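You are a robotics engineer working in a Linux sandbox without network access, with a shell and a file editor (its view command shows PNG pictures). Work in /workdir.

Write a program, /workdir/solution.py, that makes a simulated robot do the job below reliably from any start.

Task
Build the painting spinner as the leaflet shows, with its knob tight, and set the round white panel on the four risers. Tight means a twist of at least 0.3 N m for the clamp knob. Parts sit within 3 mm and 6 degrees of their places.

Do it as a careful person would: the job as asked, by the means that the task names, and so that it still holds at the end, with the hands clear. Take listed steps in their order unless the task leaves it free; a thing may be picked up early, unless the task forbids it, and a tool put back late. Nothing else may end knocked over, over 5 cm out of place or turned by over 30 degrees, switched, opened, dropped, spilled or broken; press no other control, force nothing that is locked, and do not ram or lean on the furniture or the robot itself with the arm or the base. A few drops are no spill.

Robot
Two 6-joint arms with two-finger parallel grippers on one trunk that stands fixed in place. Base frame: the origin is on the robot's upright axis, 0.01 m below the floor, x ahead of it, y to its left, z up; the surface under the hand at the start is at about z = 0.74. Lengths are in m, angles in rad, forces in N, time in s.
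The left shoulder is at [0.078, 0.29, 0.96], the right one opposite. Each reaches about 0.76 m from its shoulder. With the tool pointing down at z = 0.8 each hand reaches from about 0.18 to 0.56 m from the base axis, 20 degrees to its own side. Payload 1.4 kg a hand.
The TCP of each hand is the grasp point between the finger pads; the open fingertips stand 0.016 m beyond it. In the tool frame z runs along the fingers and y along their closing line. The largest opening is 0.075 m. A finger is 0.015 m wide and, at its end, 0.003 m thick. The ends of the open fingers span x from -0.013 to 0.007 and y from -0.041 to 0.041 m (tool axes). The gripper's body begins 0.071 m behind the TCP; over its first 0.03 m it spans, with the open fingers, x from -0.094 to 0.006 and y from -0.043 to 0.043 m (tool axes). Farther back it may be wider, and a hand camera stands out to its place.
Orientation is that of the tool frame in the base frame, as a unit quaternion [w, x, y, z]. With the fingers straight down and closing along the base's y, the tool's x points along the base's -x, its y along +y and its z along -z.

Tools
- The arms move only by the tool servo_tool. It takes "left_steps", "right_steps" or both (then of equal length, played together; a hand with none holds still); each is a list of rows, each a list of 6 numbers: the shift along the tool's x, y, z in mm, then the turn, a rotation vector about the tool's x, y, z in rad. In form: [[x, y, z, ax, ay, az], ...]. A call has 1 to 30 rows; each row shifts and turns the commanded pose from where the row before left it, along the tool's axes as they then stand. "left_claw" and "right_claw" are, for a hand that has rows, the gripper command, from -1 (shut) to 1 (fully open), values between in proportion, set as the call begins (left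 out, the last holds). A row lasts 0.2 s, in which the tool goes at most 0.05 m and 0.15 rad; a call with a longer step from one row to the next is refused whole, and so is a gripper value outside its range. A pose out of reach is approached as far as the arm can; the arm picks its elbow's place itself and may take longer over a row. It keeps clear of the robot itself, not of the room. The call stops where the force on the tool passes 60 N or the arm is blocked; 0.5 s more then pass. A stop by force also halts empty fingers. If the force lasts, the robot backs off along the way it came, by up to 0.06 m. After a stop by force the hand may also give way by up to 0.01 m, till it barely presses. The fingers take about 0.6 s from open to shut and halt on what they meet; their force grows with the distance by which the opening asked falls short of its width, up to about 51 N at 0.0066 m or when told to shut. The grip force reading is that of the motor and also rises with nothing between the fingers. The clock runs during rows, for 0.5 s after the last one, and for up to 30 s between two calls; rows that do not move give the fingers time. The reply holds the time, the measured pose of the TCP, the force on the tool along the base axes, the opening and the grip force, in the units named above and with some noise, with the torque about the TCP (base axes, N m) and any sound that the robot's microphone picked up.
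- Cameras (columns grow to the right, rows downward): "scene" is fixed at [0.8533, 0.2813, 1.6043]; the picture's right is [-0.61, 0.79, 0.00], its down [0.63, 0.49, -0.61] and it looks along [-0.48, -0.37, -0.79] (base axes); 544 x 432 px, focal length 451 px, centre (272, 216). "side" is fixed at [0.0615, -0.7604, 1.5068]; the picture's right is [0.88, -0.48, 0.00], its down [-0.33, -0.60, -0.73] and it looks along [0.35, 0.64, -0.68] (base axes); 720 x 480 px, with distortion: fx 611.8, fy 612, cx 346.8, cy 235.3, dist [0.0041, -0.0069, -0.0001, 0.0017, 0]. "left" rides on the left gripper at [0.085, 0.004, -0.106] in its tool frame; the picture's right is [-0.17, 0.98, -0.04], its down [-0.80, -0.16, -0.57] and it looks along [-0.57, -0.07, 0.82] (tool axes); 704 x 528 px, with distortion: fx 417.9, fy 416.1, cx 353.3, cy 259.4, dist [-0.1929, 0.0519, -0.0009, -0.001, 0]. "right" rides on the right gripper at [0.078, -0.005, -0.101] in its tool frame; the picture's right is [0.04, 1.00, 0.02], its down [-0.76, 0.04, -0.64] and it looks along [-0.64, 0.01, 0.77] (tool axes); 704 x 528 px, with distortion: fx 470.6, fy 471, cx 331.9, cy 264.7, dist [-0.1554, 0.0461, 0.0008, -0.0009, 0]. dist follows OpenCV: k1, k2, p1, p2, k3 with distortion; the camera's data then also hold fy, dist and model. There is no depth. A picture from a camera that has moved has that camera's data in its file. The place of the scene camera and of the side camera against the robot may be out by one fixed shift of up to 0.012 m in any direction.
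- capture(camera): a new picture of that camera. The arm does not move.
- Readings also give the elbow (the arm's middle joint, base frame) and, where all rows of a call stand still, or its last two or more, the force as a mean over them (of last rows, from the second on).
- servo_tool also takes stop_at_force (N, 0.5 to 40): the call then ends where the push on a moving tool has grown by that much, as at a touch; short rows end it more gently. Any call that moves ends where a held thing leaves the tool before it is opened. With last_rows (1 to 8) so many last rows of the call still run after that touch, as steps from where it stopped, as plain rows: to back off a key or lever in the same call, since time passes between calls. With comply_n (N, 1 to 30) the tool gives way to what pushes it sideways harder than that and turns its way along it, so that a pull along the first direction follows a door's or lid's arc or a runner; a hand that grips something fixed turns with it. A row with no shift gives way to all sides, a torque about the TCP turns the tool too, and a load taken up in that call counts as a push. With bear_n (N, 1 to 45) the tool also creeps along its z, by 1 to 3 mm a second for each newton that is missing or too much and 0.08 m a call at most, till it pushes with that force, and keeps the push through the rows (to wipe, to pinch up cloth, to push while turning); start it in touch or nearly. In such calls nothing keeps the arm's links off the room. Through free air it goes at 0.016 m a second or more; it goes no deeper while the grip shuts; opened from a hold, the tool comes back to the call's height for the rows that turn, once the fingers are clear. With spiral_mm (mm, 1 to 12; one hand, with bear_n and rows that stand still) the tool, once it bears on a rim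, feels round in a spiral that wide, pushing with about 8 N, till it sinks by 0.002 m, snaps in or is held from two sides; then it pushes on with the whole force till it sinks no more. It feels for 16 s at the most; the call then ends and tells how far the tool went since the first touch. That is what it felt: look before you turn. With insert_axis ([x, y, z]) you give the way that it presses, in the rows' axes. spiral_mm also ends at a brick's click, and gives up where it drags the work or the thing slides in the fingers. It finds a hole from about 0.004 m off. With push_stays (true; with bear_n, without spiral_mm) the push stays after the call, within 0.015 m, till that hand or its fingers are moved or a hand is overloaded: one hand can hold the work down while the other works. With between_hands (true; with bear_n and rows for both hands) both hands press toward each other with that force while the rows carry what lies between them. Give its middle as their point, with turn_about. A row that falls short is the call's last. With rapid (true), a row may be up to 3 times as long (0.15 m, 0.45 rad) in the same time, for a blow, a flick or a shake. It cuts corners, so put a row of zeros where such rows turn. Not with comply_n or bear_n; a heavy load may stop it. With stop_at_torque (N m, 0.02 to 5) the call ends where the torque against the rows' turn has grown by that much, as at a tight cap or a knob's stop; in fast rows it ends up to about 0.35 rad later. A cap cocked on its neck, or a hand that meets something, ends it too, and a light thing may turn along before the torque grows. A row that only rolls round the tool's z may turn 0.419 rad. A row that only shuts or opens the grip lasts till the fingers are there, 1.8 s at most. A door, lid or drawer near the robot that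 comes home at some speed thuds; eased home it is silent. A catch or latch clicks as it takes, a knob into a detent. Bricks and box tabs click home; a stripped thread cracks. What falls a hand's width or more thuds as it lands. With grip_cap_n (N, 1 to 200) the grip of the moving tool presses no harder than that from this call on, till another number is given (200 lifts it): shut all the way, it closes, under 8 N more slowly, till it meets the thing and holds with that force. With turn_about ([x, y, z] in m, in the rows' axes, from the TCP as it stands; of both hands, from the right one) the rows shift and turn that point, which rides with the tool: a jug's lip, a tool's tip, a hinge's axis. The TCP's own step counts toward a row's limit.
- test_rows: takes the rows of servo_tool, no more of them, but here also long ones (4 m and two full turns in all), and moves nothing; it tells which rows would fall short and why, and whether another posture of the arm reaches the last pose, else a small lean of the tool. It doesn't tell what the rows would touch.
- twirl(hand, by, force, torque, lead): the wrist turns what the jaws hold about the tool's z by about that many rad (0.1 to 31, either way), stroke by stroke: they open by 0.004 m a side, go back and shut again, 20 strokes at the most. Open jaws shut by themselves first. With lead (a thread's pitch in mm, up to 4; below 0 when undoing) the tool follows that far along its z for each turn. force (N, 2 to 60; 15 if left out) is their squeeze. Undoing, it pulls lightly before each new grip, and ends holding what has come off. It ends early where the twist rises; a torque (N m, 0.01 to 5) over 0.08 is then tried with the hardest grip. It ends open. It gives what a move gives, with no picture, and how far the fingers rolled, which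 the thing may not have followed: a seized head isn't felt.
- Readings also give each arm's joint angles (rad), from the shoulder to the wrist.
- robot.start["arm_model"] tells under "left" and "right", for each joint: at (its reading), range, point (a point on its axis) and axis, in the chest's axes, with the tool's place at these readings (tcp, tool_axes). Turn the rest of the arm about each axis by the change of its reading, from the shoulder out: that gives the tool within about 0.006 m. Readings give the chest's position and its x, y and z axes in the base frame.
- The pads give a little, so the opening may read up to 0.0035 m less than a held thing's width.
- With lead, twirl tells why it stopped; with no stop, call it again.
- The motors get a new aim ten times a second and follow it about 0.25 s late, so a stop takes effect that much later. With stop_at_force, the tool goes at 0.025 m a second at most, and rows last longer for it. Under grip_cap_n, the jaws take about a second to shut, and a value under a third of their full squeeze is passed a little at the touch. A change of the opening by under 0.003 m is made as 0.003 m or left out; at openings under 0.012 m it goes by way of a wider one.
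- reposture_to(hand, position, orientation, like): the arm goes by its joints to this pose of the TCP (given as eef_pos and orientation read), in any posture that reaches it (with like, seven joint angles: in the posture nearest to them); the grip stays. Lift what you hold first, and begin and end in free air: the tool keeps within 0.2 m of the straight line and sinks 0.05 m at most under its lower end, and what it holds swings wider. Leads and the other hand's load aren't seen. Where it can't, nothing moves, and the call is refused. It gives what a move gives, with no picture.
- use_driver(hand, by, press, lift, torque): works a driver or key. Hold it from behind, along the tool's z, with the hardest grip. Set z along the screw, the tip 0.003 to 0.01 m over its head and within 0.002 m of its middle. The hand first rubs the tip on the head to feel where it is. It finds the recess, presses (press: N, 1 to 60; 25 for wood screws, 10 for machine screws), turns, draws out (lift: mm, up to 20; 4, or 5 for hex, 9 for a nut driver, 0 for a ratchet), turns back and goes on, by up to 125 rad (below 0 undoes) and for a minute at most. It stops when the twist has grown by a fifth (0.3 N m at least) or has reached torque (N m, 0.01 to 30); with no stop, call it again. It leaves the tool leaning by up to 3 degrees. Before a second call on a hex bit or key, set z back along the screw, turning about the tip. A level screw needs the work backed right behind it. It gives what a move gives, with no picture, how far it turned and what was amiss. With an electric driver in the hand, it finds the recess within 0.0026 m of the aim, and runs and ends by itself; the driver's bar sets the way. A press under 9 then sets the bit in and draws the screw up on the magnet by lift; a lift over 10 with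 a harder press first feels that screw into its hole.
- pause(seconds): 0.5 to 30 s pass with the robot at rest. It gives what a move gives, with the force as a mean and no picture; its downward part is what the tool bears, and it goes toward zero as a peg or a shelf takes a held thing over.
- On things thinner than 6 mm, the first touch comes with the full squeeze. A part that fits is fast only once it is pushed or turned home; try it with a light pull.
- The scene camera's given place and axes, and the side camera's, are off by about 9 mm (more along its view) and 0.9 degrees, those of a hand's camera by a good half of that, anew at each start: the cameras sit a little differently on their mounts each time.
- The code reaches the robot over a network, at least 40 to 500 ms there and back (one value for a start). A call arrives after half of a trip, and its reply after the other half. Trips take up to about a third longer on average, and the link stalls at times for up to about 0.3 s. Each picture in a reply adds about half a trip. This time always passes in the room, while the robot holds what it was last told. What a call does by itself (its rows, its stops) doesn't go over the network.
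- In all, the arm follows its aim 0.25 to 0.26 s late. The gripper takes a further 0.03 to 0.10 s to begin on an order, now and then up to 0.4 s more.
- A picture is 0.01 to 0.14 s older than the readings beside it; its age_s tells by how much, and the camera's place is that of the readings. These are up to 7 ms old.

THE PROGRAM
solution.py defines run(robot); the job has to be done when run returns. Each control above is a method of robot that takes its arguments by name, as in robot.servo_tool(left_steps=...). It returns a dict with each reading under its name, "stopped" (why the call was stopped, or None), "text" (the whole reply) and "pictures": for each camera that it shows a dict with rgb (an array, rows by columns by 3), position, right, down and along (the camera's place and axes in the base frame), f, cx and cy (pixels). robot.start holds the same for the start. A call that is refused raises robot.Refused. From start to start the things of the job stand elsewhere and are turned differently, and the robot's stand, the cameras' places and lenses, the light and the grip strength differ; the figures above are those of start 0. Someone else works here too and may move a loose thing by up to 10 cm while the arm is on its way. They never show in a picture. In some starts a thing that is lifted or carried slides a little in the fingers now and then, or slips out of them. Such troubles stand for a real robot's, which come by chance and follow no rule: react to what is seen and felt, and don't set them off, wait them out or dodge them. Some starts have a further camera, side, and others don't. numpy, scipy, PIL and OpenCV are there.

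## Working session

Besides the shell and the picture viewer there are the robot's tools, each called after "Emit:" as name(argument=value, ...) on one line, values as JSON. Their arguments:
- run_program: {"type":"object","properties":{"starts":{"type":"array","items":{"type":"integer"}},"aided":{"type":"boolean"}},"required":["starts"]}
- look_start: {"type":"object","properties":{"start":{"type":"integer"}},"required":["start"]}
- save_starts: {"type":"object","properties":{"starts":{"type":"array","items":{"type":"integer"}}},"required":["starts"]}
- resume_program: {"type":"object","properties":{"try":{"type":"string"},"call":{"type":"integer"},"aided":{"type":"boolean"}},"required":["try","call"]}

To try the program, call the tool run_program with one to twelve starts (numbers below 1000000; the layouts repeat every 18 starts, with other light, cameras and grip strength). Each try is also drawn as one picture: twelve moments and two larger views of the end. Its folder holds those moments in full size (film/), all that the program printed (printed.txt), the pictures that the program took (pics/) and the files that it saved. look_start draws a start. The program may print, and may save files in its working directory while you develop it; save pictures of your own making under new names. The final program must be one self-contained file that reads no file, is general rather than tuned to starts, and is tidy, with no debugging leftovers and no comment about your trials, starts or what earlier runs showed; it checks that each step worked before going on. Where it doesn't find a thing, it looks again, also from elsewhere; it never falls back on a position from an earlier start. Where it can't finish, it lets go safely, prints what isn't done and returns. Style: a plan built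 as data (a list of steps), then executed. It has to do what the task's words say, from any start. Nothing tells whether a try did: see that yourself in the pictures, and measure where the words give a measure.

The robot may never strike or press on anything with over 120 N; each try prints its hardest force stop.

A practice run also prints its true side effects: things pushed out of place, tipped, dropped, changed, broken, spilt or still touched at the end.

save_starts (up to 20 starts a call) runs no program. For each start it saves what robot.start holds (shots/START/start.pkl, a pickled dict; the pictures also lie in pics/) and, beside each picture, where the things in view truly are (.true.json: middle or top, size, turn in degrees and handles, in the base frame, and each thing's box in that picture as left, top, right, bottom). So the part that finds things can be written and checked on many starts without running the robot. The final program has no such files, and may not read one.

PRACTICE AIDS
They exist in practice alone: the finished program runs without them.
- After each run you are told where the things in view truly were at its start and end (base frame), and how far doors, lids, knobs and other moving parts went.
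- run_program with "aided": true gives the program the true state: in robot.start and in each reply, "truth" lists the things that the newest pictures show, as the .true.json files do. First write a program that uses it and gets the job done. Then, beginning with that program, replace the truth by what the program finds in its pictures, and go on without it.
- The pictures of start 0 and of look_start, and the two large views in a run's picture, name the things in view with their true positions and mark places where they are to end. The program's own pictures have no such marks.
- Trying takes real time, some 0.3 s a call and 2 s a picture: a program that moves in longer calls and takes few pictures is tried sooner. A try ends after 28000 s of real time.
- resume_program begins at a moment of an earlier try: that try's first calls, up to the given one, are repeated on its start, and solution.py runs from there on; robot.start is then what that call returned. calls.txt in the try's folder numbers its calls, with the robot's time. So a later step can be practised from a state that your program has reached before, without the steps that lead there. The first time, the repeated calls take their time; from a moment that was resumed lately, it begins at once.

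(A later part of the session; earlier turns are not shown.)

```bash
cd /workdir && cat src/80_build.py
```

```text
# ---------------------------------------------------------------- building

@dataclass
class Seat:
    """Where a part goes, at the kit's full size."""
    kind: Kind
    height: float  # of its middle over the board
    rim: float  # how far above that it first meets its spindle, stud or hole
    give: float = 0  # how far that gives way under a light push
    short: float = 0  # how far above its seat it is let go, to keep the fingers clear


SEATS = {seat.kind: seat for seat in (
    Seat(COLLAR, 31, 65), Seat(BEARING, 45, 49), Seat(SHIELD, 56, 37), Seat(HUB, 92, 27), Seat(ARM, 106, 24),
    Seat(WASHER, 114.5, 10, short=3), Seat(KNOB, 124.5, 7.5), Seat(RISER, 127.5, 11, give=7), Seat(PANEL, 145, 14))}
FEELING = np.vstack([np.zeros((2, 3)), 1.6 * level(np.arange(5) * 144 * DEG)])  # where a part is tried, round its seat
TIGHT, AIMED_TWIST = .4, .55  # N m on the knob: the least that is accepted, and what is aimed at
ON_STUD = 10  # up to this height over its seat, the upper arm stays on the stud
PANEL_BITE = 16  # how far the tool's grasp point lies inside the panel's rim


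class Builder(Hands):
    """The steps of the leaflet."""

    knob_turned = knob_twist = 0.
    panel_taken_at = None
    panel_doubted = False  # a look at the panel's edge may mislead, so a second look from above overrules it

    # ---- the spinner

    def all_of(self, kind, fitted=None):
        return [part for part in self.parts if part.kind is kind and fitted in (None, part.fitted)]

    def stack(self):
        """The foot with all that is fitted to it."""
        return [part for part in self.parts if part.fitted or part.kind is FOOT]

    def rotor(self):
        return [part for part in self.parts if part.fitted and part.kind in (HUB, ARM, RISER)]

    def on_axis(self, height):
        """The pose on the spindle's axis at this height, turned with the hub."""
        yaw = heading(self.all_of(HUB)[0].at[:3, 0]) if self.rotor() else 0.
        return pose([*place(self.all_of(FOOT)[0].at)[:2], self.board[2, 3] + height * self.scale], yaw * Z)

    def note_turn(self, angle, parts=()):
        """Note that the rotor, or only some parts of it, have turned."""
        turn = about(place(self.on_axis(0)), angle * Z)
        for part in parts or self.rotor():
            part.at = turn @ part.at

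    def joined(self, parts, height):
        """Several parts as one shape, with its pose on the spindle's axis."""
        frame, shape = self.on_axis(height), Shape()
        for part in parts:
            shape.join(part.shape, inverse(frame) @ part.at)
        return shape.finished(), frame

    def sight_foot(self, views, reach):
        """Note where the foot has slid to, if it is in sight."""
        stack = self.stack()
        shape, frame = self.joined(stack[:1] if self.rotor() else stack, 10)
        others = self.in_sight(stack[:1] if self.rotor() else stack)
        slid = scan(views, shape, [frame], level_shifts(reach, 1.5), others)[0]
        found = best_fit(views, shape, [frame, slid], leeway([2, 2, .3], .1), others)
        trace("foot", found.score, found.count, gap(found.at, frame)[:3])  # dev
        if found.count < 80:
            return
        if found.score < .3:
            raise Trouble("the spinner's foot is not where it was")
        for part in stack:
            part.at = pose((place(found.at) - place(frame)) * [1, 1, 0]) @ part.at

    def sight_turn(self, parts, views, degrees, play):
        """Note by about which of some angles these parts have turned; they may seem shifted by some play."""
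        (shape, frame), others = self.joined(parts, 106), self.in_sight(parts)
        turned = scan(views, shape, frame @ rolls(Z, degrees), level_shifts(play, 1.5), others)[0]
        found = best_fit(views, shape, [frame, turned], leeway(play / 3, [.1, .1, 4]), others)
        trace("rotor", len(parts), found.score, found.count, gap(found.at, frame) * [1, 1, 1, 57, 57, 57], true_of("hub"))  # dev
        if found.evidence < .15:
            raise Trouble("the spinner is not as expected")
        self.note_turn(gap(found.at, frame)[5], parts)

    def sight_spinner(self, views, reach=12):
        """Note how the spinner stands, and correct the poses of the cameras and hands by what they see of it."""
        self.sight_foot(views, reach)
        if self.rotor():
            self.sight_turn(self.rotor(), views, span(90 if len(self.rotor()) == 2 else 45, 1.5), 1.5)
        (shape, frame), others = self.joined(self.stack(), 80), self.in_sight(self.stack())
        for view in views:
            aside = scan([view], shape, [frame], level_shifts(8, .7) @ view.at[:3, :3].T, others)[0]
            freedom = lever(view.at, frame) @ leeway(1.5, .4)
            fits = [fit([view], shape, guess, freedom, (*wide, 4, 3, 2, 1.5), others, frame)
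                    for guess, wide in ((frame, ()), (frame, (14, 10, 7)), (aside, (7,)))]
            found = max(fits, key=lambda each: each.score)
            trace("  tie", view.arm.side, found.score, found.count, gap(found.at, frame) * [1, 1, 1, 57, 57, 57])  # dev
            view.at = frame @ inverse(found.at) @ view.at
            if view.read is view.arm.read:
                view.arm.trim = gap(view.at @ inverse(view.arm.lens), view.arm.truly(view.read))
        for spoke in self.all_of(ARM, True) if len(views) > 1 else ():
            risers = [riser for riser in self.all_of(RISER, True) if abs((inverse(spoke.at) @ riser.at)[1, 3]) < 30]
            with suppress(Trouble):
                self.sight_turn([spoke, *risers], views, span(4, .5), .3)

    def find_spinner(self):
        """Look from several sides where the spinner stands; gives the pictures."""
        foot, *fitted = self.stack()
        views = self.look_from_sides(place(self.board if foot.lost else foot.at) + 30 * Z, 330)
        if not foot.lost:
            with suppress(Trouble):
                self.sight_spinner(views, 25)
                return views
        before = foot.at
        for part in fitted:
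            part.lost = True
        try:
            self.search(foot)
        finally:
            for part in fitted:
                part.at, part.lost = pose((place(foot.at) - place(before)) * [1, 1, 0]) @ part.at, False
        views = self.look_from_sides(place(foot.at) + 30 * Z, 330)
        self.sight_spinner(views)
        return views

    def refresh(self, part, views):
        if part.fitted:
            self.sight_spinner(views)
        else:
            super().refresh(part, views)

    def plan_spin(self, angle):
        """How to turn the rotor: by the knob, or before that is on, by an arm or the hub."""
        handle = (self.all_of(KNOB, True) or self.all_of(ARM, True) or self.all_of(HUB))[0]
        grips, drawbacks = handle.grips()
        grips, drawbacks = grips.reshape(-1, 4, 4), np.repeat(drawbacks, grips.shape[1])
        poses = about(place(self.on_axis(0)), np.linspace(0, angle, 4)[:, None] * Z) @ handle.at
        plans = [Carry()]
        for arm in self.arms:
            index, cost = cheapest(drawbacks + self.strain(arm, poses[:, None] @ grips, 35).max(0),
                                   lambda i: self.squeeze(arm, handle, handle.at, grips[i])[0])
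            if index and not arm.load:
                plans.append(Carry(cost, handle, arm, grips[index], poses[-1]))
        return min(plans)

    def spin(self, angle):
        plan = self.plan_spin(angle)
        if not plan:
            raise Trouble("there is no way to turn the spinner")
        arm, handle = plan.arm, plan.part
        trace("spin", angle / DEG, arm.side, plan.cost)  # dev
        self.reach_for(handle, arm, plan.grip)
        arm.open(0)
        arm.circle(arm.at, place(self.on_axis(0)), angle)
        self.note_turn(angle)
        arm.open(handle.width(plan.grip) + SPREADS[0])
        arm.glide(raised(arm.at, 35))
        self.sight_spinner([self.look(arm)])

    def with_best_turn(self, planner, angles):
        """A plan; first the rotor is turned, in one go or two, where that makes it much easier."""
        best, spins = planner(), []
        least = best.cost - 1.5
        for angle in np.outer(angles, (-DEG, DEG)).flat if self.rotor() else ():
            if best.cost > EASY - 1.5:
                self.note_turn(angle)
                plan, pieces = planner(), [angle] if abs(angle) < 100 * DEG else [angle / 2] * 2
                self.note_turn(-angle)
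                if plan.cost < least and self.plan_spin(pieces[0]):
                    best, spins, least = plan, pieces, plan.cost
        for angle in spins:
            self.spin(angle)
        return planner() if spins else best

    # ---- fitting a part

    def places(self, part):
        """The poses in which a part would sit right, and what speaks against each."""
        seat = self.on_axis(SEATS[part.kind].height)
        if part.kind is HUB:
            turns = np.arange(0, 360, 10)
            best = heading(place(seat) - self.nearer_arm(place(seat)).root) / DEG + 45
            return seat @ rolls(Z, turns), np.abs(wrap(turns - best, 90)) / 20
        if part.kind is ARM:
            slots = seat @ rolls(Z, (0, 90, 180, 270))
            lower = [each for each in self.all_of(ARM, True) if each is not part]
            return (slots[np.abs(slots[:, :3, 0] @ lower[0].at[:3, 0]) < .5] @ FLIP if lower else slots), 0.
        if part.kind is RISER:
            holes = [pose(place(seat) + sign * ARM_HOLES[1] * self.scale * spoke.at[:3, 0])
                     for spoke, sign in product(self.all_of(ARM), (-1, 1))]
            return np.concatenate([part.turns(hole) for hole in holes if all(
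                norm(place(hole) - place(riser.at)) > 30 for riser in self.all_of(RISER, True))]), 0.
        return part.turns(seat), 0.

    def plan_fitting(self, part, at=None):
        if part.kind is KNOB:
            return self.plan(part, self.takings(part, at), self.stroke_starts, 30)
        seats, costs = self.places(part)
        return self.plan_to(part, seats, SEATS[part.kind].rim + 20, self.takings(part, at), costs)

    def search(self, part):
        """A part that was lost near the spinner may have fallen onto it."""
        if part.kind is not FOOT and part.at is not None and norm((place(part.at) - place(self.on_axis(0)))[:2]) < 160:
            part.lost = True
            views, seat = self.find_spinner(), SEATS[part.kind]
            poses = self.places(part)[0][::24 if part.kind.sides == 24 else 1]
            if part.kind is ARM:
                yaw, pitch, roll = np.vstack([grid(span(9, 3), [0], (0, 90)), grid(span(3, 3), span(42, 2), [0])]).T
                poses = np.concatenate(poses[:len(poses) // 2, None] @ rolls(Z, yaw) @ rolls(Y, pitch) @ rolls(X, roll))
            shifts = grid(span(12, 2), span(12, 2), np.arange(0, seat.rim + 4, 2))
            guesses = scan(views, part.shape, poses, shifts, self.things())[:3]
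            found = best_fit(views, part.shape, guesses, leeway(3, 6), self.things())
            trace_fit("fallen", views, part, found)  # dev
            if found.evidence > .3 and found.witnesses >= 2:
                part.at, part.lost = found.at, False
                return
        super().search(part)

    def next_part(self, kind):
        """The loose part of this kind to fit next.

        That is the one in the hand, an arm that lies the right way up, or the farthest riser, which needs most room.
        """
        parts = self.all_of(kind, False)
        if self.all_of(FOOT)[0].lost:
            self.find_spinner()
        for part in parts:
            if part.lost:
                self.search(part)
        return max(parts, key=lambda part: (bool(self.holder(part)), part.at[0, 3] if kind is RISER else
                                            part.at[2, 2] * (1 if len(parts) > 1 else -1)))

    def fetch(self, kind):
        """A plan that takes a part to its seat. A part that lies awkwardly is first made easier to take."""
        for _ in range(5):
            part = self.next_part(kind)
            turns = {RISER: (20, 40, 60, 80, 10, 30, 50, 70, 90), ARM: (25, 45)}.get(kind, ())
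            plan = self.with_best_turn(lambda: self.plan_fitting(part), turns)
            if kind is RISER and not plan:
                risers = [part] if self.holder(part) else self.all_of(RISER, False)
                plan = self.with_best_turn(lambda: min(map(self.plan_fitting, risers)), range(5, 181, 5))
            for bearable, planner in ((12 if kind is RISER else EASY, self.plan_detour), (15, self.plan_turning),
                                      (10, self.plan_clearing), (15, self.plan_dragging)):
                if plan.cost > bearable:
                    plan = min(plan, planner(part))
                    trace("fetch", kind.name, planner.__name__, plan.cost)  # dev
            plan = plan or self.with_best_turn(lambda: self.plan_detour(part), (25, 45))
            if not plan:
                break
            if not plan.action:
                return plan
            plan.action(plan)
        raise Trouble(f"there is no way to bring the {kind.name} to its place")

    def plan_detour(self, part):
        """How to put a part where it is easier to take to its seat, or at least more nearly upright."""
        return self.plan_aside(part, lambda at: min(
            self.plan_fitting(part, at).cost, 25 + 5 * tilt(at) * (not part.kind.reversible)))

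    def plan_turning(self, part):
        """How to turn an arm over that lies the wrong way up. That has to be done anyway, so it counts as easy."""
        seats = self.places(part)[0]
        wrong = part.kind is ARM and dot(part.at[:3, 2], seats[0, :3, 2]) < .7
        plan = self.plan_pass(part, seats) if wrong else Carry()
        return plan and replace(plan, cost=EASY)

    def plan_clearing(self, part):
        """How to make room for taking a part by putting a neighbour aside."""
        def onward(at):
            before, other.at = other.at, at
            cost = min(self.plan_fitting(part).cost, self.plan_detour(part).cost, 40 if apart < 30 else np.inf)
            other.at = before
            return cost

        plans = [Carry()]
        for other in [] if self.holder(part) else self.parts:
            if other is not part and other.kind.tips and other.kind is not RISER and not (other.fitted or other.lost):
                apart = other.shape.apart(other.at[None], part.shape, part.at, 120.)[0]
                if apart < 120:
                    plans.append(self.plan_aside(other, onward))
        return min(plans)

    def plan_dragging(self, part):
        """How to draw a part to where it can be taken to its seat, or as a last resort, be taken at all."""
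        def onward(at):
            taking = min((costs.min() for *_, costs in self.takings(part, at)), default=np.inf)
            return min(self.plan_fitting(part, at).cost, 30 + taking) if taking < np.inf else np.inf

        return self.plan_drag(part, onward)

    def look_at_load(self, arm):
< truncated lines 293-390 >
...s(part, found, .27):
                part.at, part.fitted, part.lost = found.at, False, found.score < .3
                raise Trouble(f"the {part.kind.name} doesn't sit in its place")

    def fit_part(self, kind):
        """Bring a part to its seat, unless it has slipped into it by itself."""
        self.next_part(kind)
        for part in self.all_of(kind, False):
            seats = self.places(part)[0]
            misses = norm(gap(seats, part.at) * [1, 1, 1, 20, 20, 10], axis=1)
            if misses.min() < 4 and not self.holder(part):
                return self.check_seated(part, seats[misses.argmin()])
        plan = self.fetch(kind)
        self.take(plan)
        return self.check_seated(plan.part, self.insert(plan.arm, plan.goal))

    def check_risers(self):
        """See that all risers still stand in their holes; one that was found missing is fitted again first."""
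        for _ in self.all_of(RISER, False):
            self.fit_part(RISER)
        self.inspect(*self.all_of(RISER))

    # ---- the knob

    def stroke_starts(self, arm, grips):
        """The knob's poses on the stud, the cheaper the farther each grip can turn it from there."""
        poses = self.on_axis(SEATS[KNOB].height) @ rolls(Z, -np.arange(36) * 10)
        free = np.isfinite(self.strain(arm, poses[:, None] @ grips, 8))
        steps = np.cumprod([np.roll(free, -i, 0) for i in range(22)], 0).sum(0)
        slant = 8 * ramp(np.pi - tilt(grips), 30 * DEG, 60 * DEG)
        return poses[:, None], np.where(steps > 6, 80 / np.maximum(steps, 1) - 80 / 22 + slant, np.inf)

    def plan_brace(self, plan, skips=(0, 30, 60, 90)):
        """Add to a plan for the knob where the other hand's fingers keep the cross from turning along.

        The strokes may begin later by some degrees, to leave room for that hand.
        """
        arm, helper, hub = plan.arm, self.other(plan.arm), self.on_axis(104)
        spoke, yaw, pitch = grid(range(0, 360, 90), span(90, 15), range(30, 75, 10)).T * DEG
        outward = level(heading(hub[:3, 0]) + spoke)
        ahead = np.cross(outward, Z)
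        tips = place(hub) + 128 * self.scale * outward + 29 * ahead
        braces = pose(tips) @ pointing(heading(tips - helper.root) + yaw, pitch) @ pose(-PAD)
        costs = self.strain(helper, braces, 40, 80 * DEG) / 3 + 3 * np.abs(dot(braces[:, :3, 2], ahead) + .2)

        def steps(i):
            if (self.room_at(helper, raised(braces[i], [0, 20, 40]), 0).min() < 4
                    or self.room_between(arm, q[:1], [(arm.hand(45), tools[:1])], raised(braces[i], 40))[0] < 18):
                return 0
            return np.cumprod(free & (self.room_between(arm, q, [(arm.hand(45), tools)], braces[i]) > 18)).sum()

        best = Carry()
        for skip in skips:
            goals = about(place(hub), -np.outer(skip + 10 * np.arange(23), DEG * Z)) @ plan.goal
            tools = goals @ plan.grip
            q = arm.joints(arm.reading(tools))
            free = (arm.slack(arm.joints(arm.reading(raised(tools, 8)))) > .04) & (arm.slack(q) > .04)
            least = 100 / max(free.cumprod().sum(), 1)
            index, _ = cheapest(costs, lambda i: 100 / max(steps(i) - 1, .1) - least, 120)
            stroke = (steps(*index) - 1) * 10 * DEG if index else 0
            if stroke > max(best.stroke, 55 * DEG):
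                trace("brace", steps(*index), skip, spoke[index] / DEG, yaw[index] / DEG, pitch[index] / DEG)  # dev
                bracing = Carry(0., arm=helper, goal=braces[index])
                best = replace(plan, cost=0., goal=goals[0], second=bracing, stroke=stroke)
            if best.stroke > 95 * DEG:
                break
        return best

    def stroke(self, arm, tool, length):
        """Turn the gripped knob clockwise, in steps that shrink as the twist rises; gives the angle turned."""
        middle, turned, idle = place(self.on_axis(0)), 0., np.clip(arm.moment[2], 0, .15)
        while turned < length and self.knob_twist < AIMED_TWIST:
            step = 50 if self.knob_turned < 3 * 360 * DEG else 25
            if self.knob_twist > .2:
                step = np.clip((AIMED_TWIST - self.knob_twist) * 45, 4, 15)
            step = min(step * DEG, length - turned)
            arm.circle(about(middle, -turned * Z) @ tool, middle, -step, 4 if self.knob_turned < 360 * DEG else 1)
            turned, self.knob_turned = turned + step, self.knob_turned + step
            torque = arm.moment + np.cross(place(arm.at) - middle, arm.force) / 1000
            self.knob_twist = max(self.knob_twist, torque[2] - idle)
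            trace("  turn", self.knob_turned / DEG, torque[2], idle, gap(arm.aim, arm.read) * [1, 1, 1, 57, 57, 57], arm.force, true_of("knob"), true_of("hub"))  # dev
        return turned

    def set_knob_on_stud(self, plan):
        """Take the knob and lower it till it bears on the stud; gives the tool's pose there."""
        arm, self.knob_turned, self.knob_twist = plan.arm, 0., 0.
        self.take(plan)
        self.hover(arm, plan.goal, 10)
        goal = self.line_up(arm, plan.goal)
        tool = about(place(goal), gap(plan.goal, goal)[5] * Z) @ goal @ arm.grip
        arm.descend(tool, 12)
        trace("hover", gap(arm.at, tool)[:3], true_of("knob"), true_of("hub"))  # dev
        arm.sink(tool, 1)
        return raised(tool, arm.height_over(tool))

    def screw_on_knob(self):
        """Set the knob on the stud and turn it tight, while the other hand holds the cross."""
        knob = self.all_of(KNOB)[0]
        unbraced = self.plan_fitting(knob) if knob.fitted else self.fetch(KNOB)
        plan = unbraced and self.with_best_turn(lambda: self.plan_brace(unbraced), (20, 45))
        if not plan:
            raise Trouble("there is no way to turn the knob and hold the cross")
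        arm, helper, width = plan.arm, plan.second.arm, knob.width(plan.grip)
        if knob.fitted:
            arm.open(width + 11)
            self.park(helper)
            self.travel(arm, raised(plan.goal @ plan.grip, 30))
            self.sight_spinner([self.look(arm)])
        else:
            start = self.set_knob_on_stud(plan)
        middle = plan.goal[:3, 3] = place(self.on_axis(SEATS[KNOB].height))
        plan = self.plan_brace(plan, [0]) or plan
        tool, brace = raised(plan.goal @ self.ideal_grip(knob, plan.grip), 2.5), plan.second.goal
        helper.open(0)
        self.travel(helper, raised(brace, 40))
        self.look(helper)
        helper.glide(brace)
        while self.knob_twist < AIMED_TWIST:
            if not arm.load:
                arm.glide(tool)
                arm.settle(tool, 1.5)
                arm.open(0)
                start = tool
            if not arm.holds(width) or self.knob_turned > 14 * 360 * DEG:
                knob.fitted, knob.lost = False, True
                raise Trouble("the knob doesn't take the thread")
            before = self.knob_twist
            turned = self.stroke(arm, start, plan.stroke)
            arm.load, knob.at, knob.fitted = None, plan.goal, True
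            arm.open(width + 11)
            arm.circle(about(middle, -turned * Z) @ raised(tool, 5), middle, turned)
            if min(before, self.knob_twist) > TIGHT:
                break
        arm.glide(raised(tool, 30))
        helper.glide(raised(brace, 40))
        self.note_turn(-5 * DEG)
        self.park(helper)
        self.inspect(knob)

    @staticmethod
    def ideal_grip(part, grip):
        """The planned grip that is most like an actual one."""
        grips = part.grips()[0].reshape(-1, 4, 4)
        nearest = grips[norm(gap(grips, grip)[:, 3:], axis=1).argmin()]
        return pose(turn=gap(grip, nearest)[5] * Z) @ nearest

    # ---- the panel

    def edge_grips(self, arm, panel, at, pivot):
        """The easiest way to hold the panel by its rim, turned to suit and tilted about a pivot as the wrist needs."""
        yaw, dip = grid(heading(place(at) - arm.root) + np.arange(10, 75, 3) * DEG, np.arange(0, 20, 1.5) * DEG).T
        poses, grip = pose(place(at), yaw[:, None] * Z), self.edge_grip(panel)
        tools, low = (poses @ about(point, dip[:, None] * Y) @ grip for point in (pivot, place(grip)))
        ways = np.stack([tools, raised(tools, 25), low, self.swung(arm, low, 25), self.swung(arm, low, 50)], 1)
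        slack = arm.slack(arm.joints(arm.reading(ways))).min(1)

        def tightness(i):
            room = self.room_at(arm, ways[i], 38, [panel]).min()
            return 4 * ramp(room, 16, 4) if room > 4 else np.inf

        costs = np.where(slack > .06, dip / (5 * DEG) + 2 * ramp(slack, .16, .06), np.inf)
        index, cost = cheapest(costs, tightness, 150)
        return Carry(cost, panel, arm, grip, poses[index] @ about(pivot, dip[index] * Y)) if index else Carry()

    @staticmethod
    def edge_grip(panel):
        return pose(turn=Y * np.pi / 2) @ pose((PANEL_BITE - panel.shape.size) * Z, Z * np.pi / 2)

    @staticmethod
    def swung(arm, tools, by):
        """Level tools drawn back as the arm swings about its shoulder, which leaves the wrist as it is."""
        here, there = place(tools) - arm.root, place(backed(tools, by)) - arm.root
        outward = level(heading(here)) * (norm(there[..., :2], axis=-1) - norm(here[..., :2], axis=-1))[..., None]
        return about(arm.root, (heading(there) - heading(here))[..., None] * Z) @ pose(outward) @ tools

    def take_panel(self, arm, panel):
        if panel.lost or not self.confirm(panel, self.look_from_sides(place(panel.at), 350), panel.at, 12):
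            self.search(panel)
        plan = self.edge_grips(arm, panel, panel.at, place(self.edge_grip(panel)))
        if not plan:
            raise Trouble("there is no way to take the panel")
        tool, before = plan.goal @ plan.grip, panel.at
        trace("take panel", plan.cost, tilt(plan.goal) / DEG, true_of("round"))  # dev
        self.park(self.other(arm))
        self.travel(arm, self.swung(arm, tool, 50))
        in_place = self.confirm(panel, [self.look(arm)], before) and norm(place(panel.at) - place(before)) < 18
        panel.at = before
        if not (in_place or self.panel_doubted):
            self.panel_doubted = True
            raise Trouble("the panel seems to have moved")
        arm.open(38)
        arm.glide(self.swung(arm, tool, 42))
        arm.glide(tool)
        arm.settle(tool, 1.5)
        shift = (place(arm.at) - place(tool)) * [1, 1, 0]
        arm.open(0)
        arm.load, arm.grip, arm.grip_is_bad = panel, inverse(plan.goal) @ pose(shift) @ tool, False
        panel.home, self.panel_taken_at = before, tool
        arm.swing(arm.joints(raised(arm.read, 30 + 110 * tilt(plan.goal))), 6)
        arm.allow_for_lag()
        trace("panel held", arm.opening, true_of("round"), place(arm.load_at), tilt(arm.load_at) / DEG)  # dev

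    def return_panel(self, arm):
        """Put the held panel back where it was taken."""
        panel, tool = arm.load, self.panel_taken_at
        self.park(self.other(arm))
        self.travel(arm, raised(tool, 30 + 110 * tilt(tool @ inverse(arm.grip))))
        arm.push(tool, 4)
        arm.load, panel.at = None, panel.home
        arm.open(38)
        arm.glide(self.swung(arm, tool, 50))

    def lay_panel(self):
        """Lay the panel between the risers' pins: far rim first, then the near rim is let down on the lower finger."""
        arm, watcher = self.arms
        panel, seat = self.all_of(PANEL)[0], self.on_axis(SEATS[PANEL].height)
        far_rim = np.array([panel.shape.size * np.sqrt(.5), 0, -panel.height / 2])
        plan = self.with_best_turn(lambda: self.edge_grips(arm, panel, seat, far_rim), (15, 30, 45))
        if not plan:
            raise Trouble("there is no way to lay the panel")
        if not arm.load:
            self.take_panel(arm, panel)
        self.park(watcher)
        self.travel(arm, raised(plan.goal @ arm.grip, 25))
        watcher.open(FULL_OPENING)
        views = []
        for yaw in (30, -30):
            self.face(watcher, place(seat), 380, yaw, 10)
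            views.append(self.look(watcher, at_load=True))
        self.sight_spinner(views)
        shift = (place(self.on_axis(0)) - place(seat)) * [1, 1, 0]
        guess = scan(views, panel.shape, [arm.load_at], grid(span(20, 2), span(20, 2), span(6, 2)))[0]
        found = fit(views, panel.shape, guess, leeway([3, 3, 1], [1, 1, .1]), (6, 4, 3, 2, 1.5), self.things())
        trace_fit("panel", views, panel, found, gap(found.at, arm.load_at) * [1, 1, 1, 57, 57, 57], [true_of("round"), true_of("hub")])  # dev
        if found.score < .35 or not arm.holds(panel.height):
            arm.grip_is_bad = self.unrest > .5
            raise Trouble("the panel is not in the fingers as expected")
        arm.grip = inverse(found.at) @ arm.at
        tool = pose(shift) @ plan.goal @ arm.grip
        if self.room_at(arm, tool[None], 38)[0] < 2:
            raise Trouble("a riser is in the hand's way")
        arm.descend(tool, 16)
        trace("hover", true_of("round"), true_of("hub"))  # dev
        arm.sink(tool, 0)
        trace("down", true_of("round"), true_of("hub"))  # dev
        dip = tilt(plan.goal)
        low = pose(place(plan.goal @ about(far_rim, -dip * Y) @ arm.grip) + shift - place(tool)) @ tool
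        arm.load, panel.at = None, seat
        arm.open(panel.height + 5 + 2 * PANEL_BITE * dip)
        arm.push(low, 4)
        trace("low", true_of("round"), true_of("hub"))  # dev
        arm.open(38)
        arm.glide(self.swung(arm, low, 50))
        self.check_seated(panel, pose(shift) @ seat)

    # ---- after trouble

    def recover(self):
        """Give up a load that isn't held right, bring both hands clear, and see how the spinner stands."""
        self.unrest += .5
        for arm in self.arms:
            if arm.load and not arm.holds():
                arm.load.at, arm.load.lost, arm.load = arm.load_at, True, None
            if not arm.load:
                arm.open(arm.opening + 15)
            with suppress(Trouble if self.unrest > 1 else NoWay):
                self.withdraw(arm)
        for arm in sorted(self.arms, key=lambda arm: arm.load is not None):
            if arm.load and (arm.grip_is_bad or not arm.holds(arm.load.width(arm.grip))):
                self.put_down(arm)
            self.park(arm)
        if self.parts:
            self.find_spinner()

    def put_down(self, arm):
        """Put down the hand's load, if it has one, without relying on how it sits in the fingers."""
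        part, arm.grip_is_bad = arm.load, True
        if part and part.kind is PANEL:
            self.return_panel(arm)
        elif part and (plan := self.plan_aside(part) or self.plan_aside(part, may_topple=True)):
            self.set_aside(plan)

    def finish(self):
        """Put down whatever is still held, and leave the hands clear."""
        for action, arm in product((self.withdraw, self.put_down, self.park), self.arms):
            with suppress(Trouble, self.robot.Refused):
                action(arm)
```

```bash
cd /workdir && cat src/90_run.py && W=170 dev/tr 048_start240 | tail -60
```

```text
# ---------------------------------------------------------------- the job

PLAN = [
    ("find the parts", Builder.take_stock),
    ("put the spacer collar on the spindle", Builder.fit_part, COLLAR),
    ("put the ball bearing on the collar", Builder.fit_part, BEARING),
    ("put the drip shield on the bearing", Builder.fit_part, SHIELD),
    ("put the hub on the spindle", Builder.fit_part, HUB),
    ("lay an arm in the hub, notch up", Builder.fit_part, ARM),
    ("lay the other arm across it, notch down", Builder.fit_part, ARM),
    ("put the washer on the stud", Builder.fit_part, WASHER),
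    ("screw the clamp knob tight", Builder.screw_on_knob),
    *[(f"set riser {number} in its arm's middle hole", Builder.fit_part, RISER) for number in (1, 2, 3, 4)],
    ("see that all four risers stand", Builder.check_risers),
    ("lay the panel on the risers", Builder.lay_panel),
]
ATTEMPTS = 9


def carry_out(builder, words, action, *arguments):
    """Do one step, trying again after trouble; tells whether it was done."""
    builder.unrest = 0.
    for attempt in range(ATTEMPTS):
        try:
            if attempt:
                builder.recover()
            action(builder, *arguments)
            return True
        except (Trouble, builder.robot.Refused) as trouble:
            trace("TROUBLE", words, trouble, [f.name for f in _tb.extract_tb(trouble.__traceback__)][1:])  # dev
            checkpoint(builder, "trouble")  # dev
            print(f"Could not yet {words}: {trouble}")
    return False


def run(robot):
    robot = _Robot(robot)  # dev
    if STATE: return resume(robot)  # dev
    builder, steps = Builder(robot), list(PLAN)
    while steps and carry_out(builder, *steps[0]):
        steps.pop(0)
        builder.done = len(PLAN) - len(steps); checkpoint(builder, PLAN[builder.done - 1][0])  # dev
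    builder.finish()
    print("Not done: " + "; ".join(step[0] for step in steps) if steps else "The spinner is built.")
674 sink .21 0 [-.25 -.06 1.03] [-.3 -.1 0.]
678 foot .62 122 [.01 -.02 .14]
678 rotor 7 .50 1125 [-.43 .59 .61 -.08 -.12 -.17] hu(458 -152 828 y121 t0)
678 tie right .58 145 [.26 3.14 .95 .32 .05 -.25]
678 tie left .55 1405 [-.37 .56 .73 -.11 -.16 -.01]
678 rotor 3 .57 410 [-.04 .01 -.03 -.01 0 .01] hu(458 -152 828 y121 t0)
678 rotor 3 .60 588 [.04 .04 -.04 .02 .01 -0.] hu(458 -152 828 y121 t0)
678 fit#75 seated riser sc .54 n189 [533.7 -109.7 868.7] tilt .2 [.11 .02 -.04 -.22 .05 0.] ['ri(541 -100 861 y133 t0)']
678 CHECKPOINT set riser 4 in its arm's middle hole wall 2644 cpu 218 rss 374
687 foot .67 497 [.44 1.29 .08]
687 rotor 7 .58 2781 [-.23 .28 .71 -.04 -.04 -.07] hu(458 -152 828 y121 t0)
687 tie right .61 1400 [-.63 .54 1.26 -.13 -.04 -.04]
687 tie right .60 1269 [-.39 -.22 1.11 -.14 .01 -.02]
687 tie right .61 1332 [-.44 -.03 .95 -.19 -.01 .03]
687 rotor 3 .66 1068 [-.15 .06 -.09 .05 .03 .04] hu(458 -152 828 y121 t0)
687 rotor 3 .63 1248 [.09 .01 .03 .09 .03 -.01] hu(458 -152 828 y121 t0)
687 fit#76 seated riser sc .60 n267 [534.4 -108.7 868.9] tilt .3 [.29 -.13 .14 .12 -.27 -0.] ['ri(541 -100 861 y133 t0)']
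687 fit#77 seated riser sc .58 n191 [502.2 -243.9 868.6] tilt .1 [-.03 -.05 -.14 -.12 -.06 0.] ['ri(510 -236 861 y20 t0)']
687 fit#78 seated riser sc .68 n210 [398.3 -76.5 869.] tilt .1 [-.22 .13 .24 .12 .08 0.] ['ri(405 -69 861 y100 t0)']
687 fit#79 seated riser sc .65 n305 [366.8 -211.9 868.8] tilt .3 [.17 -.03 .04 .3 -.05 0.] ['ri(375 -205 861 y173 t0)']
687 CHECKPOINT see that all four risers stand wall 2667 cpu 225 rss 374
693 fit#80 confirm panel sc .76 n570 [407.4 -452.2 807.] tilt .1 [0. .14 -.02] [.76]
693 take panel 1.80 9.00 ro(417 -446 798 y-71 t0)
696 fit#81 confirm panel sc .25 n123 [405.5 -452.2 807.1] tilt .2 [-1.87 .03 .08] [.21]
696 TROUBLE lay the panel on the risers the panel seems to have moved ['lay_panel', 'take_panel']
696 CHECKPOINT trouble wall 2687 cpu 226 rss 374
704 foot .66 502 [.18 .19 -.12]
704 rotor 7 .56 2773 [-.14 .41 .5 .02 -.06 -.07] hu(458 -152 828 y121 t0)
704 tie right .61 1398 [-.49 .77 1.04 -.09 .01 -.01]
704 tie right .60 1275 [-.5 -.36 1.15 -.14 .05 .04]
704 tie right .61 1321 [-.58 -.21 .97 -.15 0 .1]
704 rotor 3 .66 1062 [-.15 .06 -.09 .05 .02 .01] hu(458 -152 828 y121 t0)
704 rotor 3 .63 1243 [.1 .02 .03 .07 .03 -0.] hu(458 -152 828 y121 t0)
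710 fit#82 confirm panel sc .72 n569 [407.6 -452.2 807.] tilt .1 [.19 0. .02] [.72]
710 take panel 1.80 9.00 ro(417 -446 798 y-71 t0)
713 fit#83 confirm panel sc .23 n120 [400.5 -448.3 806.9] tilt .1 [-7.01 3.92 -.08] [.21]
718 panel held 10.90 ro(415 -443 836 y-69 t8) [407.33 -453.39 845.35] 8.46
725 foot .67 364 [-.28 -.9 .34]
725 rotor 7 .51 1427 [-.28 .55 .73 -.15 -.11 .05] hu(458 -152 828 y121 t0)
725 tie left .54 1012 [-.34 .55 .93 -.22 -.11 -.02]
725 tie left .55 1010 [-.3 .48 .87 -.21 -.11 -.02]
725 rotor 3 .59 466 [-.02 .03 -.01 -.05 0. .01] hu(458 -152 828 y121 t0)
725 rotor 3 .59 698 [.07 -.03 .04 .04 .01 -.04] hu(458 -152 828 y121 t0)
725 fit#84 panel panel sc .59 n324 [462.3 -170.5 925.6] tilt 6.7 [3.03 -5.13 -3.93 -.44 -.5 0.] ['ro(466 -158 922 y-48 t7)' 'hu(458 -152 828 y121 t0)']
729 hover ro(454 -147 905 y-47 t8) hu(458 -152 828 y121 t0)
730 sink 12.49 0 [.1 .41 13.17] [-.7 -.3 -1.]
731 sink 8.99 0 [-.45 1.02 9.6] [.9 .4 -2.2]
732 sink 5.49 0 [-.01 1.34 6.01] [-.7 -.1 -.7]
733 sink 1.99 0 [-.37 .74 2.83] [-.1 -.7 -1.4]
734 sink -1.51 0 [-.33 .75 -.46] [-.4 -.6 -1.]
734 down ro(454 -147 889 y-47 t8) hu(458 -153 828 y121 t0)
736 low ro(456 -150 877 y-49 t2) hu(458 -152 828 y119 t2)
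740 foot .61 307 [-.01 .22 .73]
740 rotor 7 .50 782 [-.25 .28 .37 -.02 -.14 -1.89] hu(458 -153 828 y119 t0)
740 tie right .53 862 [.34 .37 .43 -.06 -.25 -.06]
740 tie left .49 789 [-.45 .04 .71 -.19 -.23 -.17]
740 rotor 3 .62 289 [-.01 .06 -.03 -.05 .03 -.02] hu(458 -153 828 y119 t0)
740 rotor 3 .48 412 [-.03 -.06 .04 .04 .01 .09] hu(458 -153 828 y119 t0)
740 fit#85 seated panel sc .61 n314 [448.2 -160. 885.1] tilt .1 [-2.12 .67 .11 -.08 -.09 -0.] ['pa(455 -152 877 y-49 t0)']
740 CHECKPOINT lay the panel on the risers wall 2818 cpu 245 rss 374
```

```bash
cd /workdir && sed -n 290,395p src/80_build.py && cat src/45_parts.py
```

```text
        return self.plan_drag(part, onward)

    def look_at_load(self, arm):
        return [self.look(each, at_load=True) for each in (arm, self.other(arm))]

    def line_up(self, arm, goal):
        """See the spinner and the held part with both cameras; gives the part's goal as it now stands."""
        views, before = self.look_at_load(arm), self.on_axis(0)
        self.sight_spinner(views)
        if not self.sight_load(arm, views):
            arm.grip_is_bad = True
            raise Trouble(f"the {arm.load.kind.name} is not in the fingers as expected")
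        goal = self.on_axis(0) @ inverse(before) @ goal
        if arm.load.kind is RISER:
            holes = place(self.places(arm.load)[0])
            goal[:3, 3] = holes[norm(holes - place(goal), axis=1).argmin()]
        trace("lined", gap(arm.load_at, goal)[:3], true_of(arm.load.kind.name.split()[-1], arm.load_at), true_of("foot"), true_of("hub"))  # dev
        return goal

    def hover(self, arm, goal, rim):
        """Bring the held part over its goal, with the other hand's camera looking on."""
        self.park(self.other(arm))
        self.travel(arm, raised(goal @ arm.grip, rim + 20))
        self.watch(arm, raised(goal @ arm.grip, [0, rim + 30]))

    def insert(self, arm, goal):
        """Lower the held part onto its spindle or into its hole, feeling round where it doesn't go in at once."""
        part = arm.load
        seat, notched = SEATS[part.kind], part.kind is ARM and goal[2, 2] < 0
        rim = (seat.rim - 7 * notched) * self.scale
        low = ON_STUD if notched else seat.short + 1.5
        entered = max(rim - seat.give - 9, low + 1.5)
        self.hover(arm, goal, rim)
        for attempt, offset in enumerate(FEELING):
            goal = self.line_up(arm, goal)
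            tool = pose(offset) @ goal @ arm.grip
            arm.descend(tool, rim + 4)
            trace("hover", gap(arm.at, tool)[:3], rim, true_of(part.kind.name.split()[-1], goal), true_of("foot"))  # dev
            for _ in range(3):
                arm.sink(tool, low, rim - 1, notched)
                stuck = arm.height_over(tool)
                if stuck < low + 1.5:
                    break
                trace("blocked", gap(arm.at, tool)[:3], true_of(part.kind.name.split()[-1], goal), true_of("foot"))  # dev
                if attempt or stuck < rim - 3:
                    arm.wiggle(place(goal), 2.5, 3 * DEG * (part.kind is ARM))
                    trace("wiggled", gap(arm.at, tool)[:3], arm.force, true_of(part.kind.name.split()[-1], goal), true_of("foot"))  # dev
                if arm.height_over(tool) > stuck - 2:
                    break
            if arm.height_over(tool) + seat.give * ramp(arm.force[2], 4, 8) < entered:
                goal = self.mesh(arm, goal) if notched else goal
                if not notched or gap(arm.load_at, goal)[2] < ON_STUD:
                    self.let_go(arm, max(rim + 15, 35))
                    return goal
            arm.glide(raised(tool, rim + 20))
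        arm.grip_is_bad = True
        raise Trouble(f"the {part.kind.name} doesn't go in")

    def mesh(self, arm, goal):
        """Work the upper arm into the lower one's notch. Where it catches, it may swing in the fingers, so look too."""
        for aside in ((0, 4), (0, -4), (3, 5), (-3, -5), (3, -5), (-3, 5), (0, 6), (0, -6)):
            arm.sink(goal @ arm.grip, .5, gently=True)
            if arm.height_over(goal @ arm.grip) < 4.5:
                goal = self.line_up(arm, goal)
                trace("meshed?", gap(arm.load_at, goal) * [1, 1, 1, 57, 57, 57], true_of("arm", arm.load_at))  # dev
                if gap(arm.load_at, goal)[2] < 3:
                    return goal
            arm.hop(goal @ arm.grip, goal[:3, :2] @ aside, ON_STUD)
            trace("hopped", aside, gap(arm.at, goal @ arm.grip)[:3], arm.force, true_of("arm", arm.load_at), true_of("foot"))  # dev
        return self.line_up(arm, goal)

    def check_seated(self, part, seat):
        """See that a part that was let go sits in its place; a part that sits elsewhere counts as loose again."""
        part.at, part.fitted = seat, True
        with suppress(Trouble):
            views = [self.look(arm) for arm in self.arms]
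            self.sight_spinner(views)
            if self.sits(part, self.fit_near_seat(part, views), .45 if part.kind is ARM else .35):
                return
        self.inspect(part)

    def fit_near_seat(self, part, views):
        """The best fit of a part in its seat, or caught somewhere above that; an arm may then be canted."""
        others, lifts = self.in_sight([part]), np.outer(np.arange(SEATS[part.kind].rim + 2), Z)
        cants = pose(turn=grid(span(9, 9), span(4, 2), [0]) * DEG) if part.kind is ARM else np.eye(4)[None]
        guesses = [part.at, *scan(views, part.shape, part.at @ cants, lifts, others)[:3]]
        found = best_fit(views, part.shape, guesses, leeway([.5, .5, 1], [1, 1, .5]), others, (4, 3, 2, 1.5))
        trace_fit("seated", views, part, found, gap(found.at, part.at) * [1, 1, 1, 57, 57, 57], [true_of(part.kind.name.split()[-1], part.at)])  # dev
        return found

    @staticmethod
    def sits(part, found, least_score):
        miss = gap(found.at, part.at)
        return found.score > least_score and norm(miss[:2]) < 2.5 and abs(miss[2]) < 2.5 and norm(miss[3:5]) < 5 * DEG

    def inspect(self, *parts):
        """Look from several sides whether parts sit in their places."""
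        views = self.find_spinner()
        for part in parts:
            found = self.fit_near_seat(part, views)
            if not self.sits(part, found, .27):
                part.at, part.fitted, part.lost = found.at, False, found.score < .3
                raise Trouble(f"the {part.kind.name} doesn't sit in its place")

    def fit_part(self, kind):
        """Bring a part to its seat, unless it has slipped into it by itself."""


# ---------------------------------------------------------------- parts

FLIP = pose(turn=np.pi * X)
Tints = namedtuple("Tints", "red green blue edges corners")  # of a spot; its colours are taken against the board's


@dataclass(eq=False)
class Kind:
    """What a part is like, at the kit's full size."""
    name: str
    shape: object  # makes its Shape
    colour: object  # how like it a spot is, from its Tints
    tips: tuple = ()  # heights of the fingertips over its underside when it is held
    sides: int = 24  # in how many turns about its axis it looks the same
    reversible: bool = False  # whether both faces are alike


FOOT = Kind("foot", foot_shape, lambda t: t.blue - t.red)
COLLAR = Kind("spacer collar", lambda: ring_shape(14, 16, 7), lambda t: -t.red, (3.5,), reversible=True)
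BEARING = Kind("ball bearing", lambda: ring_shape(19, 12, 7, 9.7, 15.8),
               lambda t: t.red - t.green - np.abs(t.green - t.blue) / 2 + t.edges, (2.5,), reversible=True)
SHIELD = Kind("drip shield", lambda: ring_shape(28, 10, 6.5),
              lambda t: 2 * t.green - t.blue - t.red, (2,), reversible=True)
HUB = Kind("hub", hub_shape, lambda t: (t.corners + t.edges) * ramp(np.abs(t.red - t.blue), .5, .15), (28,), sides=4)
ARM = Kind("spinner arm", arm_shape, lambda t: t.edges, (2.5,), sides=2)
WASHER = Kind("washer", lambda: ring_shape(15, 3, 4.5), HUB.colour, (-2.5, -.5), reversible=True)
KNOB = Kind("clamp knob", knob_shape, lambda t: t.green - np.maximum(t.red, t.blue), (2.5,))
RISER = Kind("riser", riser_shape, lambda t: t.red - t.green, (18,))
PANEL = Kind("panel", lambda: ring_shape(100, 12), lambda t: t.blue, reversible=True)


def rolls(axis, degrees):
    """Poses that turn about an axis."""
    return pose(turn=np.multiply.outer(np.array(degrees) * DEG, axis))


class Part:
    """One part of the kit. Its frame is in its middle, z along its axis."""

    def __init__(self, kind, scale):
        self.kind, self.scale = kind, scale
        shape = kind.shape()
        self.height = np.vstack(shape.solids)[:, 2].max() * scale
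        self.shape = shape.finished(scale, self.height / scale / 2)
        self.at = None  # where it was seen last
        self.home = None  # its pose in its holder, if it has one
        self.lost = True  # whether it has to be looked for
        self.fitted = False  # whether it sits in its place on the spinner

    def width(self, grip):
        """The width between the fingers, which lie along one of the part's axes or on its round side."""
        sizes = np.ptp(self.shape.corners, axis=0)
        return sizes[np.abs(grip[:3, 1]).argmax()]

    def resting(self, at, height):
        """These poses, raised or lowered till the part stands at a height."""
        return raised(at, height - carry(at, self.shape.corners)[..., 2].min(-1))

    def lies(self):
        """The tilts at which it may rest on a level surface."""
        tilts = {HUB: (0, 76), ARM: (0, 180), WASHER: (0, 180), RISER: (90,)}
        return np.array(tilts.get(self.kind, (0, 90, 180))) * DEG

    def steady_lean(self):
        """How far it may lean when it is let go, and still settle as meant."""
        return .5 * np.arctan2(2 * self.shape.corners[:, 1].max(), self.height)

    def settled(self, at, height):
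        """The pose in which it comes to rest on a level surface."""
        turns = self.lies() - tilt(at)
        return self.resting(about(place(at), unit(np.cross(Z, at[:3, 2])) * turns[np.abs(turns).argmin()]) @ at, height)

    def grips(self, shallow=False):
        """Poses of the tool in this part's frame, those in a row alike but for a turn; and each row's drawback.

        Shallow grips take the part by its upper rim, with the fingers' lowest corners.
        """
        faces = (0, 90, 180, 270) if self.kind is ARM else (0,) if self.kind is HUB else (0, 180)
        offsets = (-70, -48, 48, 70) if self.kind is ARM else (0,)
        heights = np.add(self.kind.tips, (4.5, 6)) if shallow else self.kind.tips
        face, pitch, offset, tips = grid(faces, span(88, 8), offsets, heights).T
        tools = pose(offset[:, None] * X) @ pointing(0 * pitch, pitch * DEG) @ pose(-PAD)
        if shallow:
            tools = pose(np.outer(pitch.clip(-16, 0) / 5, X)) @ tools
        tools = raised(tools, tips * self.scale - carry(tools, FINGER[1:3])[..., 2].min(1))
        tools = inverse(self.resting(rolls(X, face), 0)) @ tools
        turns = rolls(Z, np.arange(self.kind.sides) * 360 / self.kind.sides)
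        drawbacks = (pitch / 40) ** 2 + np.abs(offset) / 100 + tips - tips[0] + 3 * shallow
        seen_end_on = (pitch > 44) & (self.kind is ARM)
        return turns @ tools[:, None], drawbacks + 3 * seen_end_on

    def turns(self, at):
        """The poses in which this part looks as in the given one."""
        poses = at @ rolls(Z, np.arange(self.kind.sides) * 360 / self.kind.sides)
        return np.concatenate([poses, poses @ FLIP]) if self.kind.reversible else poses

    def lookalikes(self, at):
        """The poses that a picture may mistake for this one: for an arm, those shifted by one hole."""
        pitch = (ARM_HOLES[1] - ARM_HOLES[0]) * self.scale
        return list(at @ pose(np.outer((-pitch, pitch), X))) if self.kind is ARM else []

    def attitudes(self, yaw):
        """The usual ways for it to lie: flat, and leaning or on its side. A long part lies at about this yaw."""
        if self.kind is ARM:
            turned = rolls(Z, yaw + span(4, 1))[:, None]
            flat = turned @ rolls(X, (0, 90, 180, 270))
            other = turned[::2, None] @ rolls(Y, (-5, 5))[:, None] @ rolls(X, (0, 180))
        elif self.kind is HUB:
            flat, other = rolls(Z, range(0, 90, 6)), rolls(Z, range(0, 360, 8))[:, None] @ rolls(X, (76, 90, 140))
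        elif self.kind is RISER:
            flat, other = (rolls(Z, range(0, 360, 10))[:, None] @ rolls(X, leans) for leans in ((90,), (65, 115)))
        else:
            leans = {FOOT: (12,), PANEL: (12,), WASHER: (10, 35), KNOB: (45, 90, 135)}.get(self.kind, (25, 45, 90))
            flat = rolls(X, (0, 180) if self.kind is KNOB else (0,))
            other = rolls(Z, range(0, 360, 15))[:, None] @ rolls(X, leans)
        return flat.reshape(-1, 4, 4), other.reshape(-1, 4, 4)

    def odd_attitudes(self, yaw):
        """All ways in which it may lean on something."""
        if self.kind is ARM:
            yaws, pitches, leans = grid(yaw + span(6, 2), span(30, 2.5), range(0, 360, 30)).T
            return rolls(Z, yaws) @ rolls(Y, pitches) @ rolls(X, leans)
        step, most = (4, 45) if self.kind in (FOOT, PANEL) else (12, 91 if self.kind.reversible else 180)
        yaws, leans, turns = np.vstack([
            grid(np.arange(0, 360, step / np.sin(lean * DEG)), [lean], range(0, 360 // self.kind.sides, 15))
            for lean in range(step, most, step)]).T
        return rolls(Z, yaws) @ rolls(X, leans) @ rolls(Z, turns)
```

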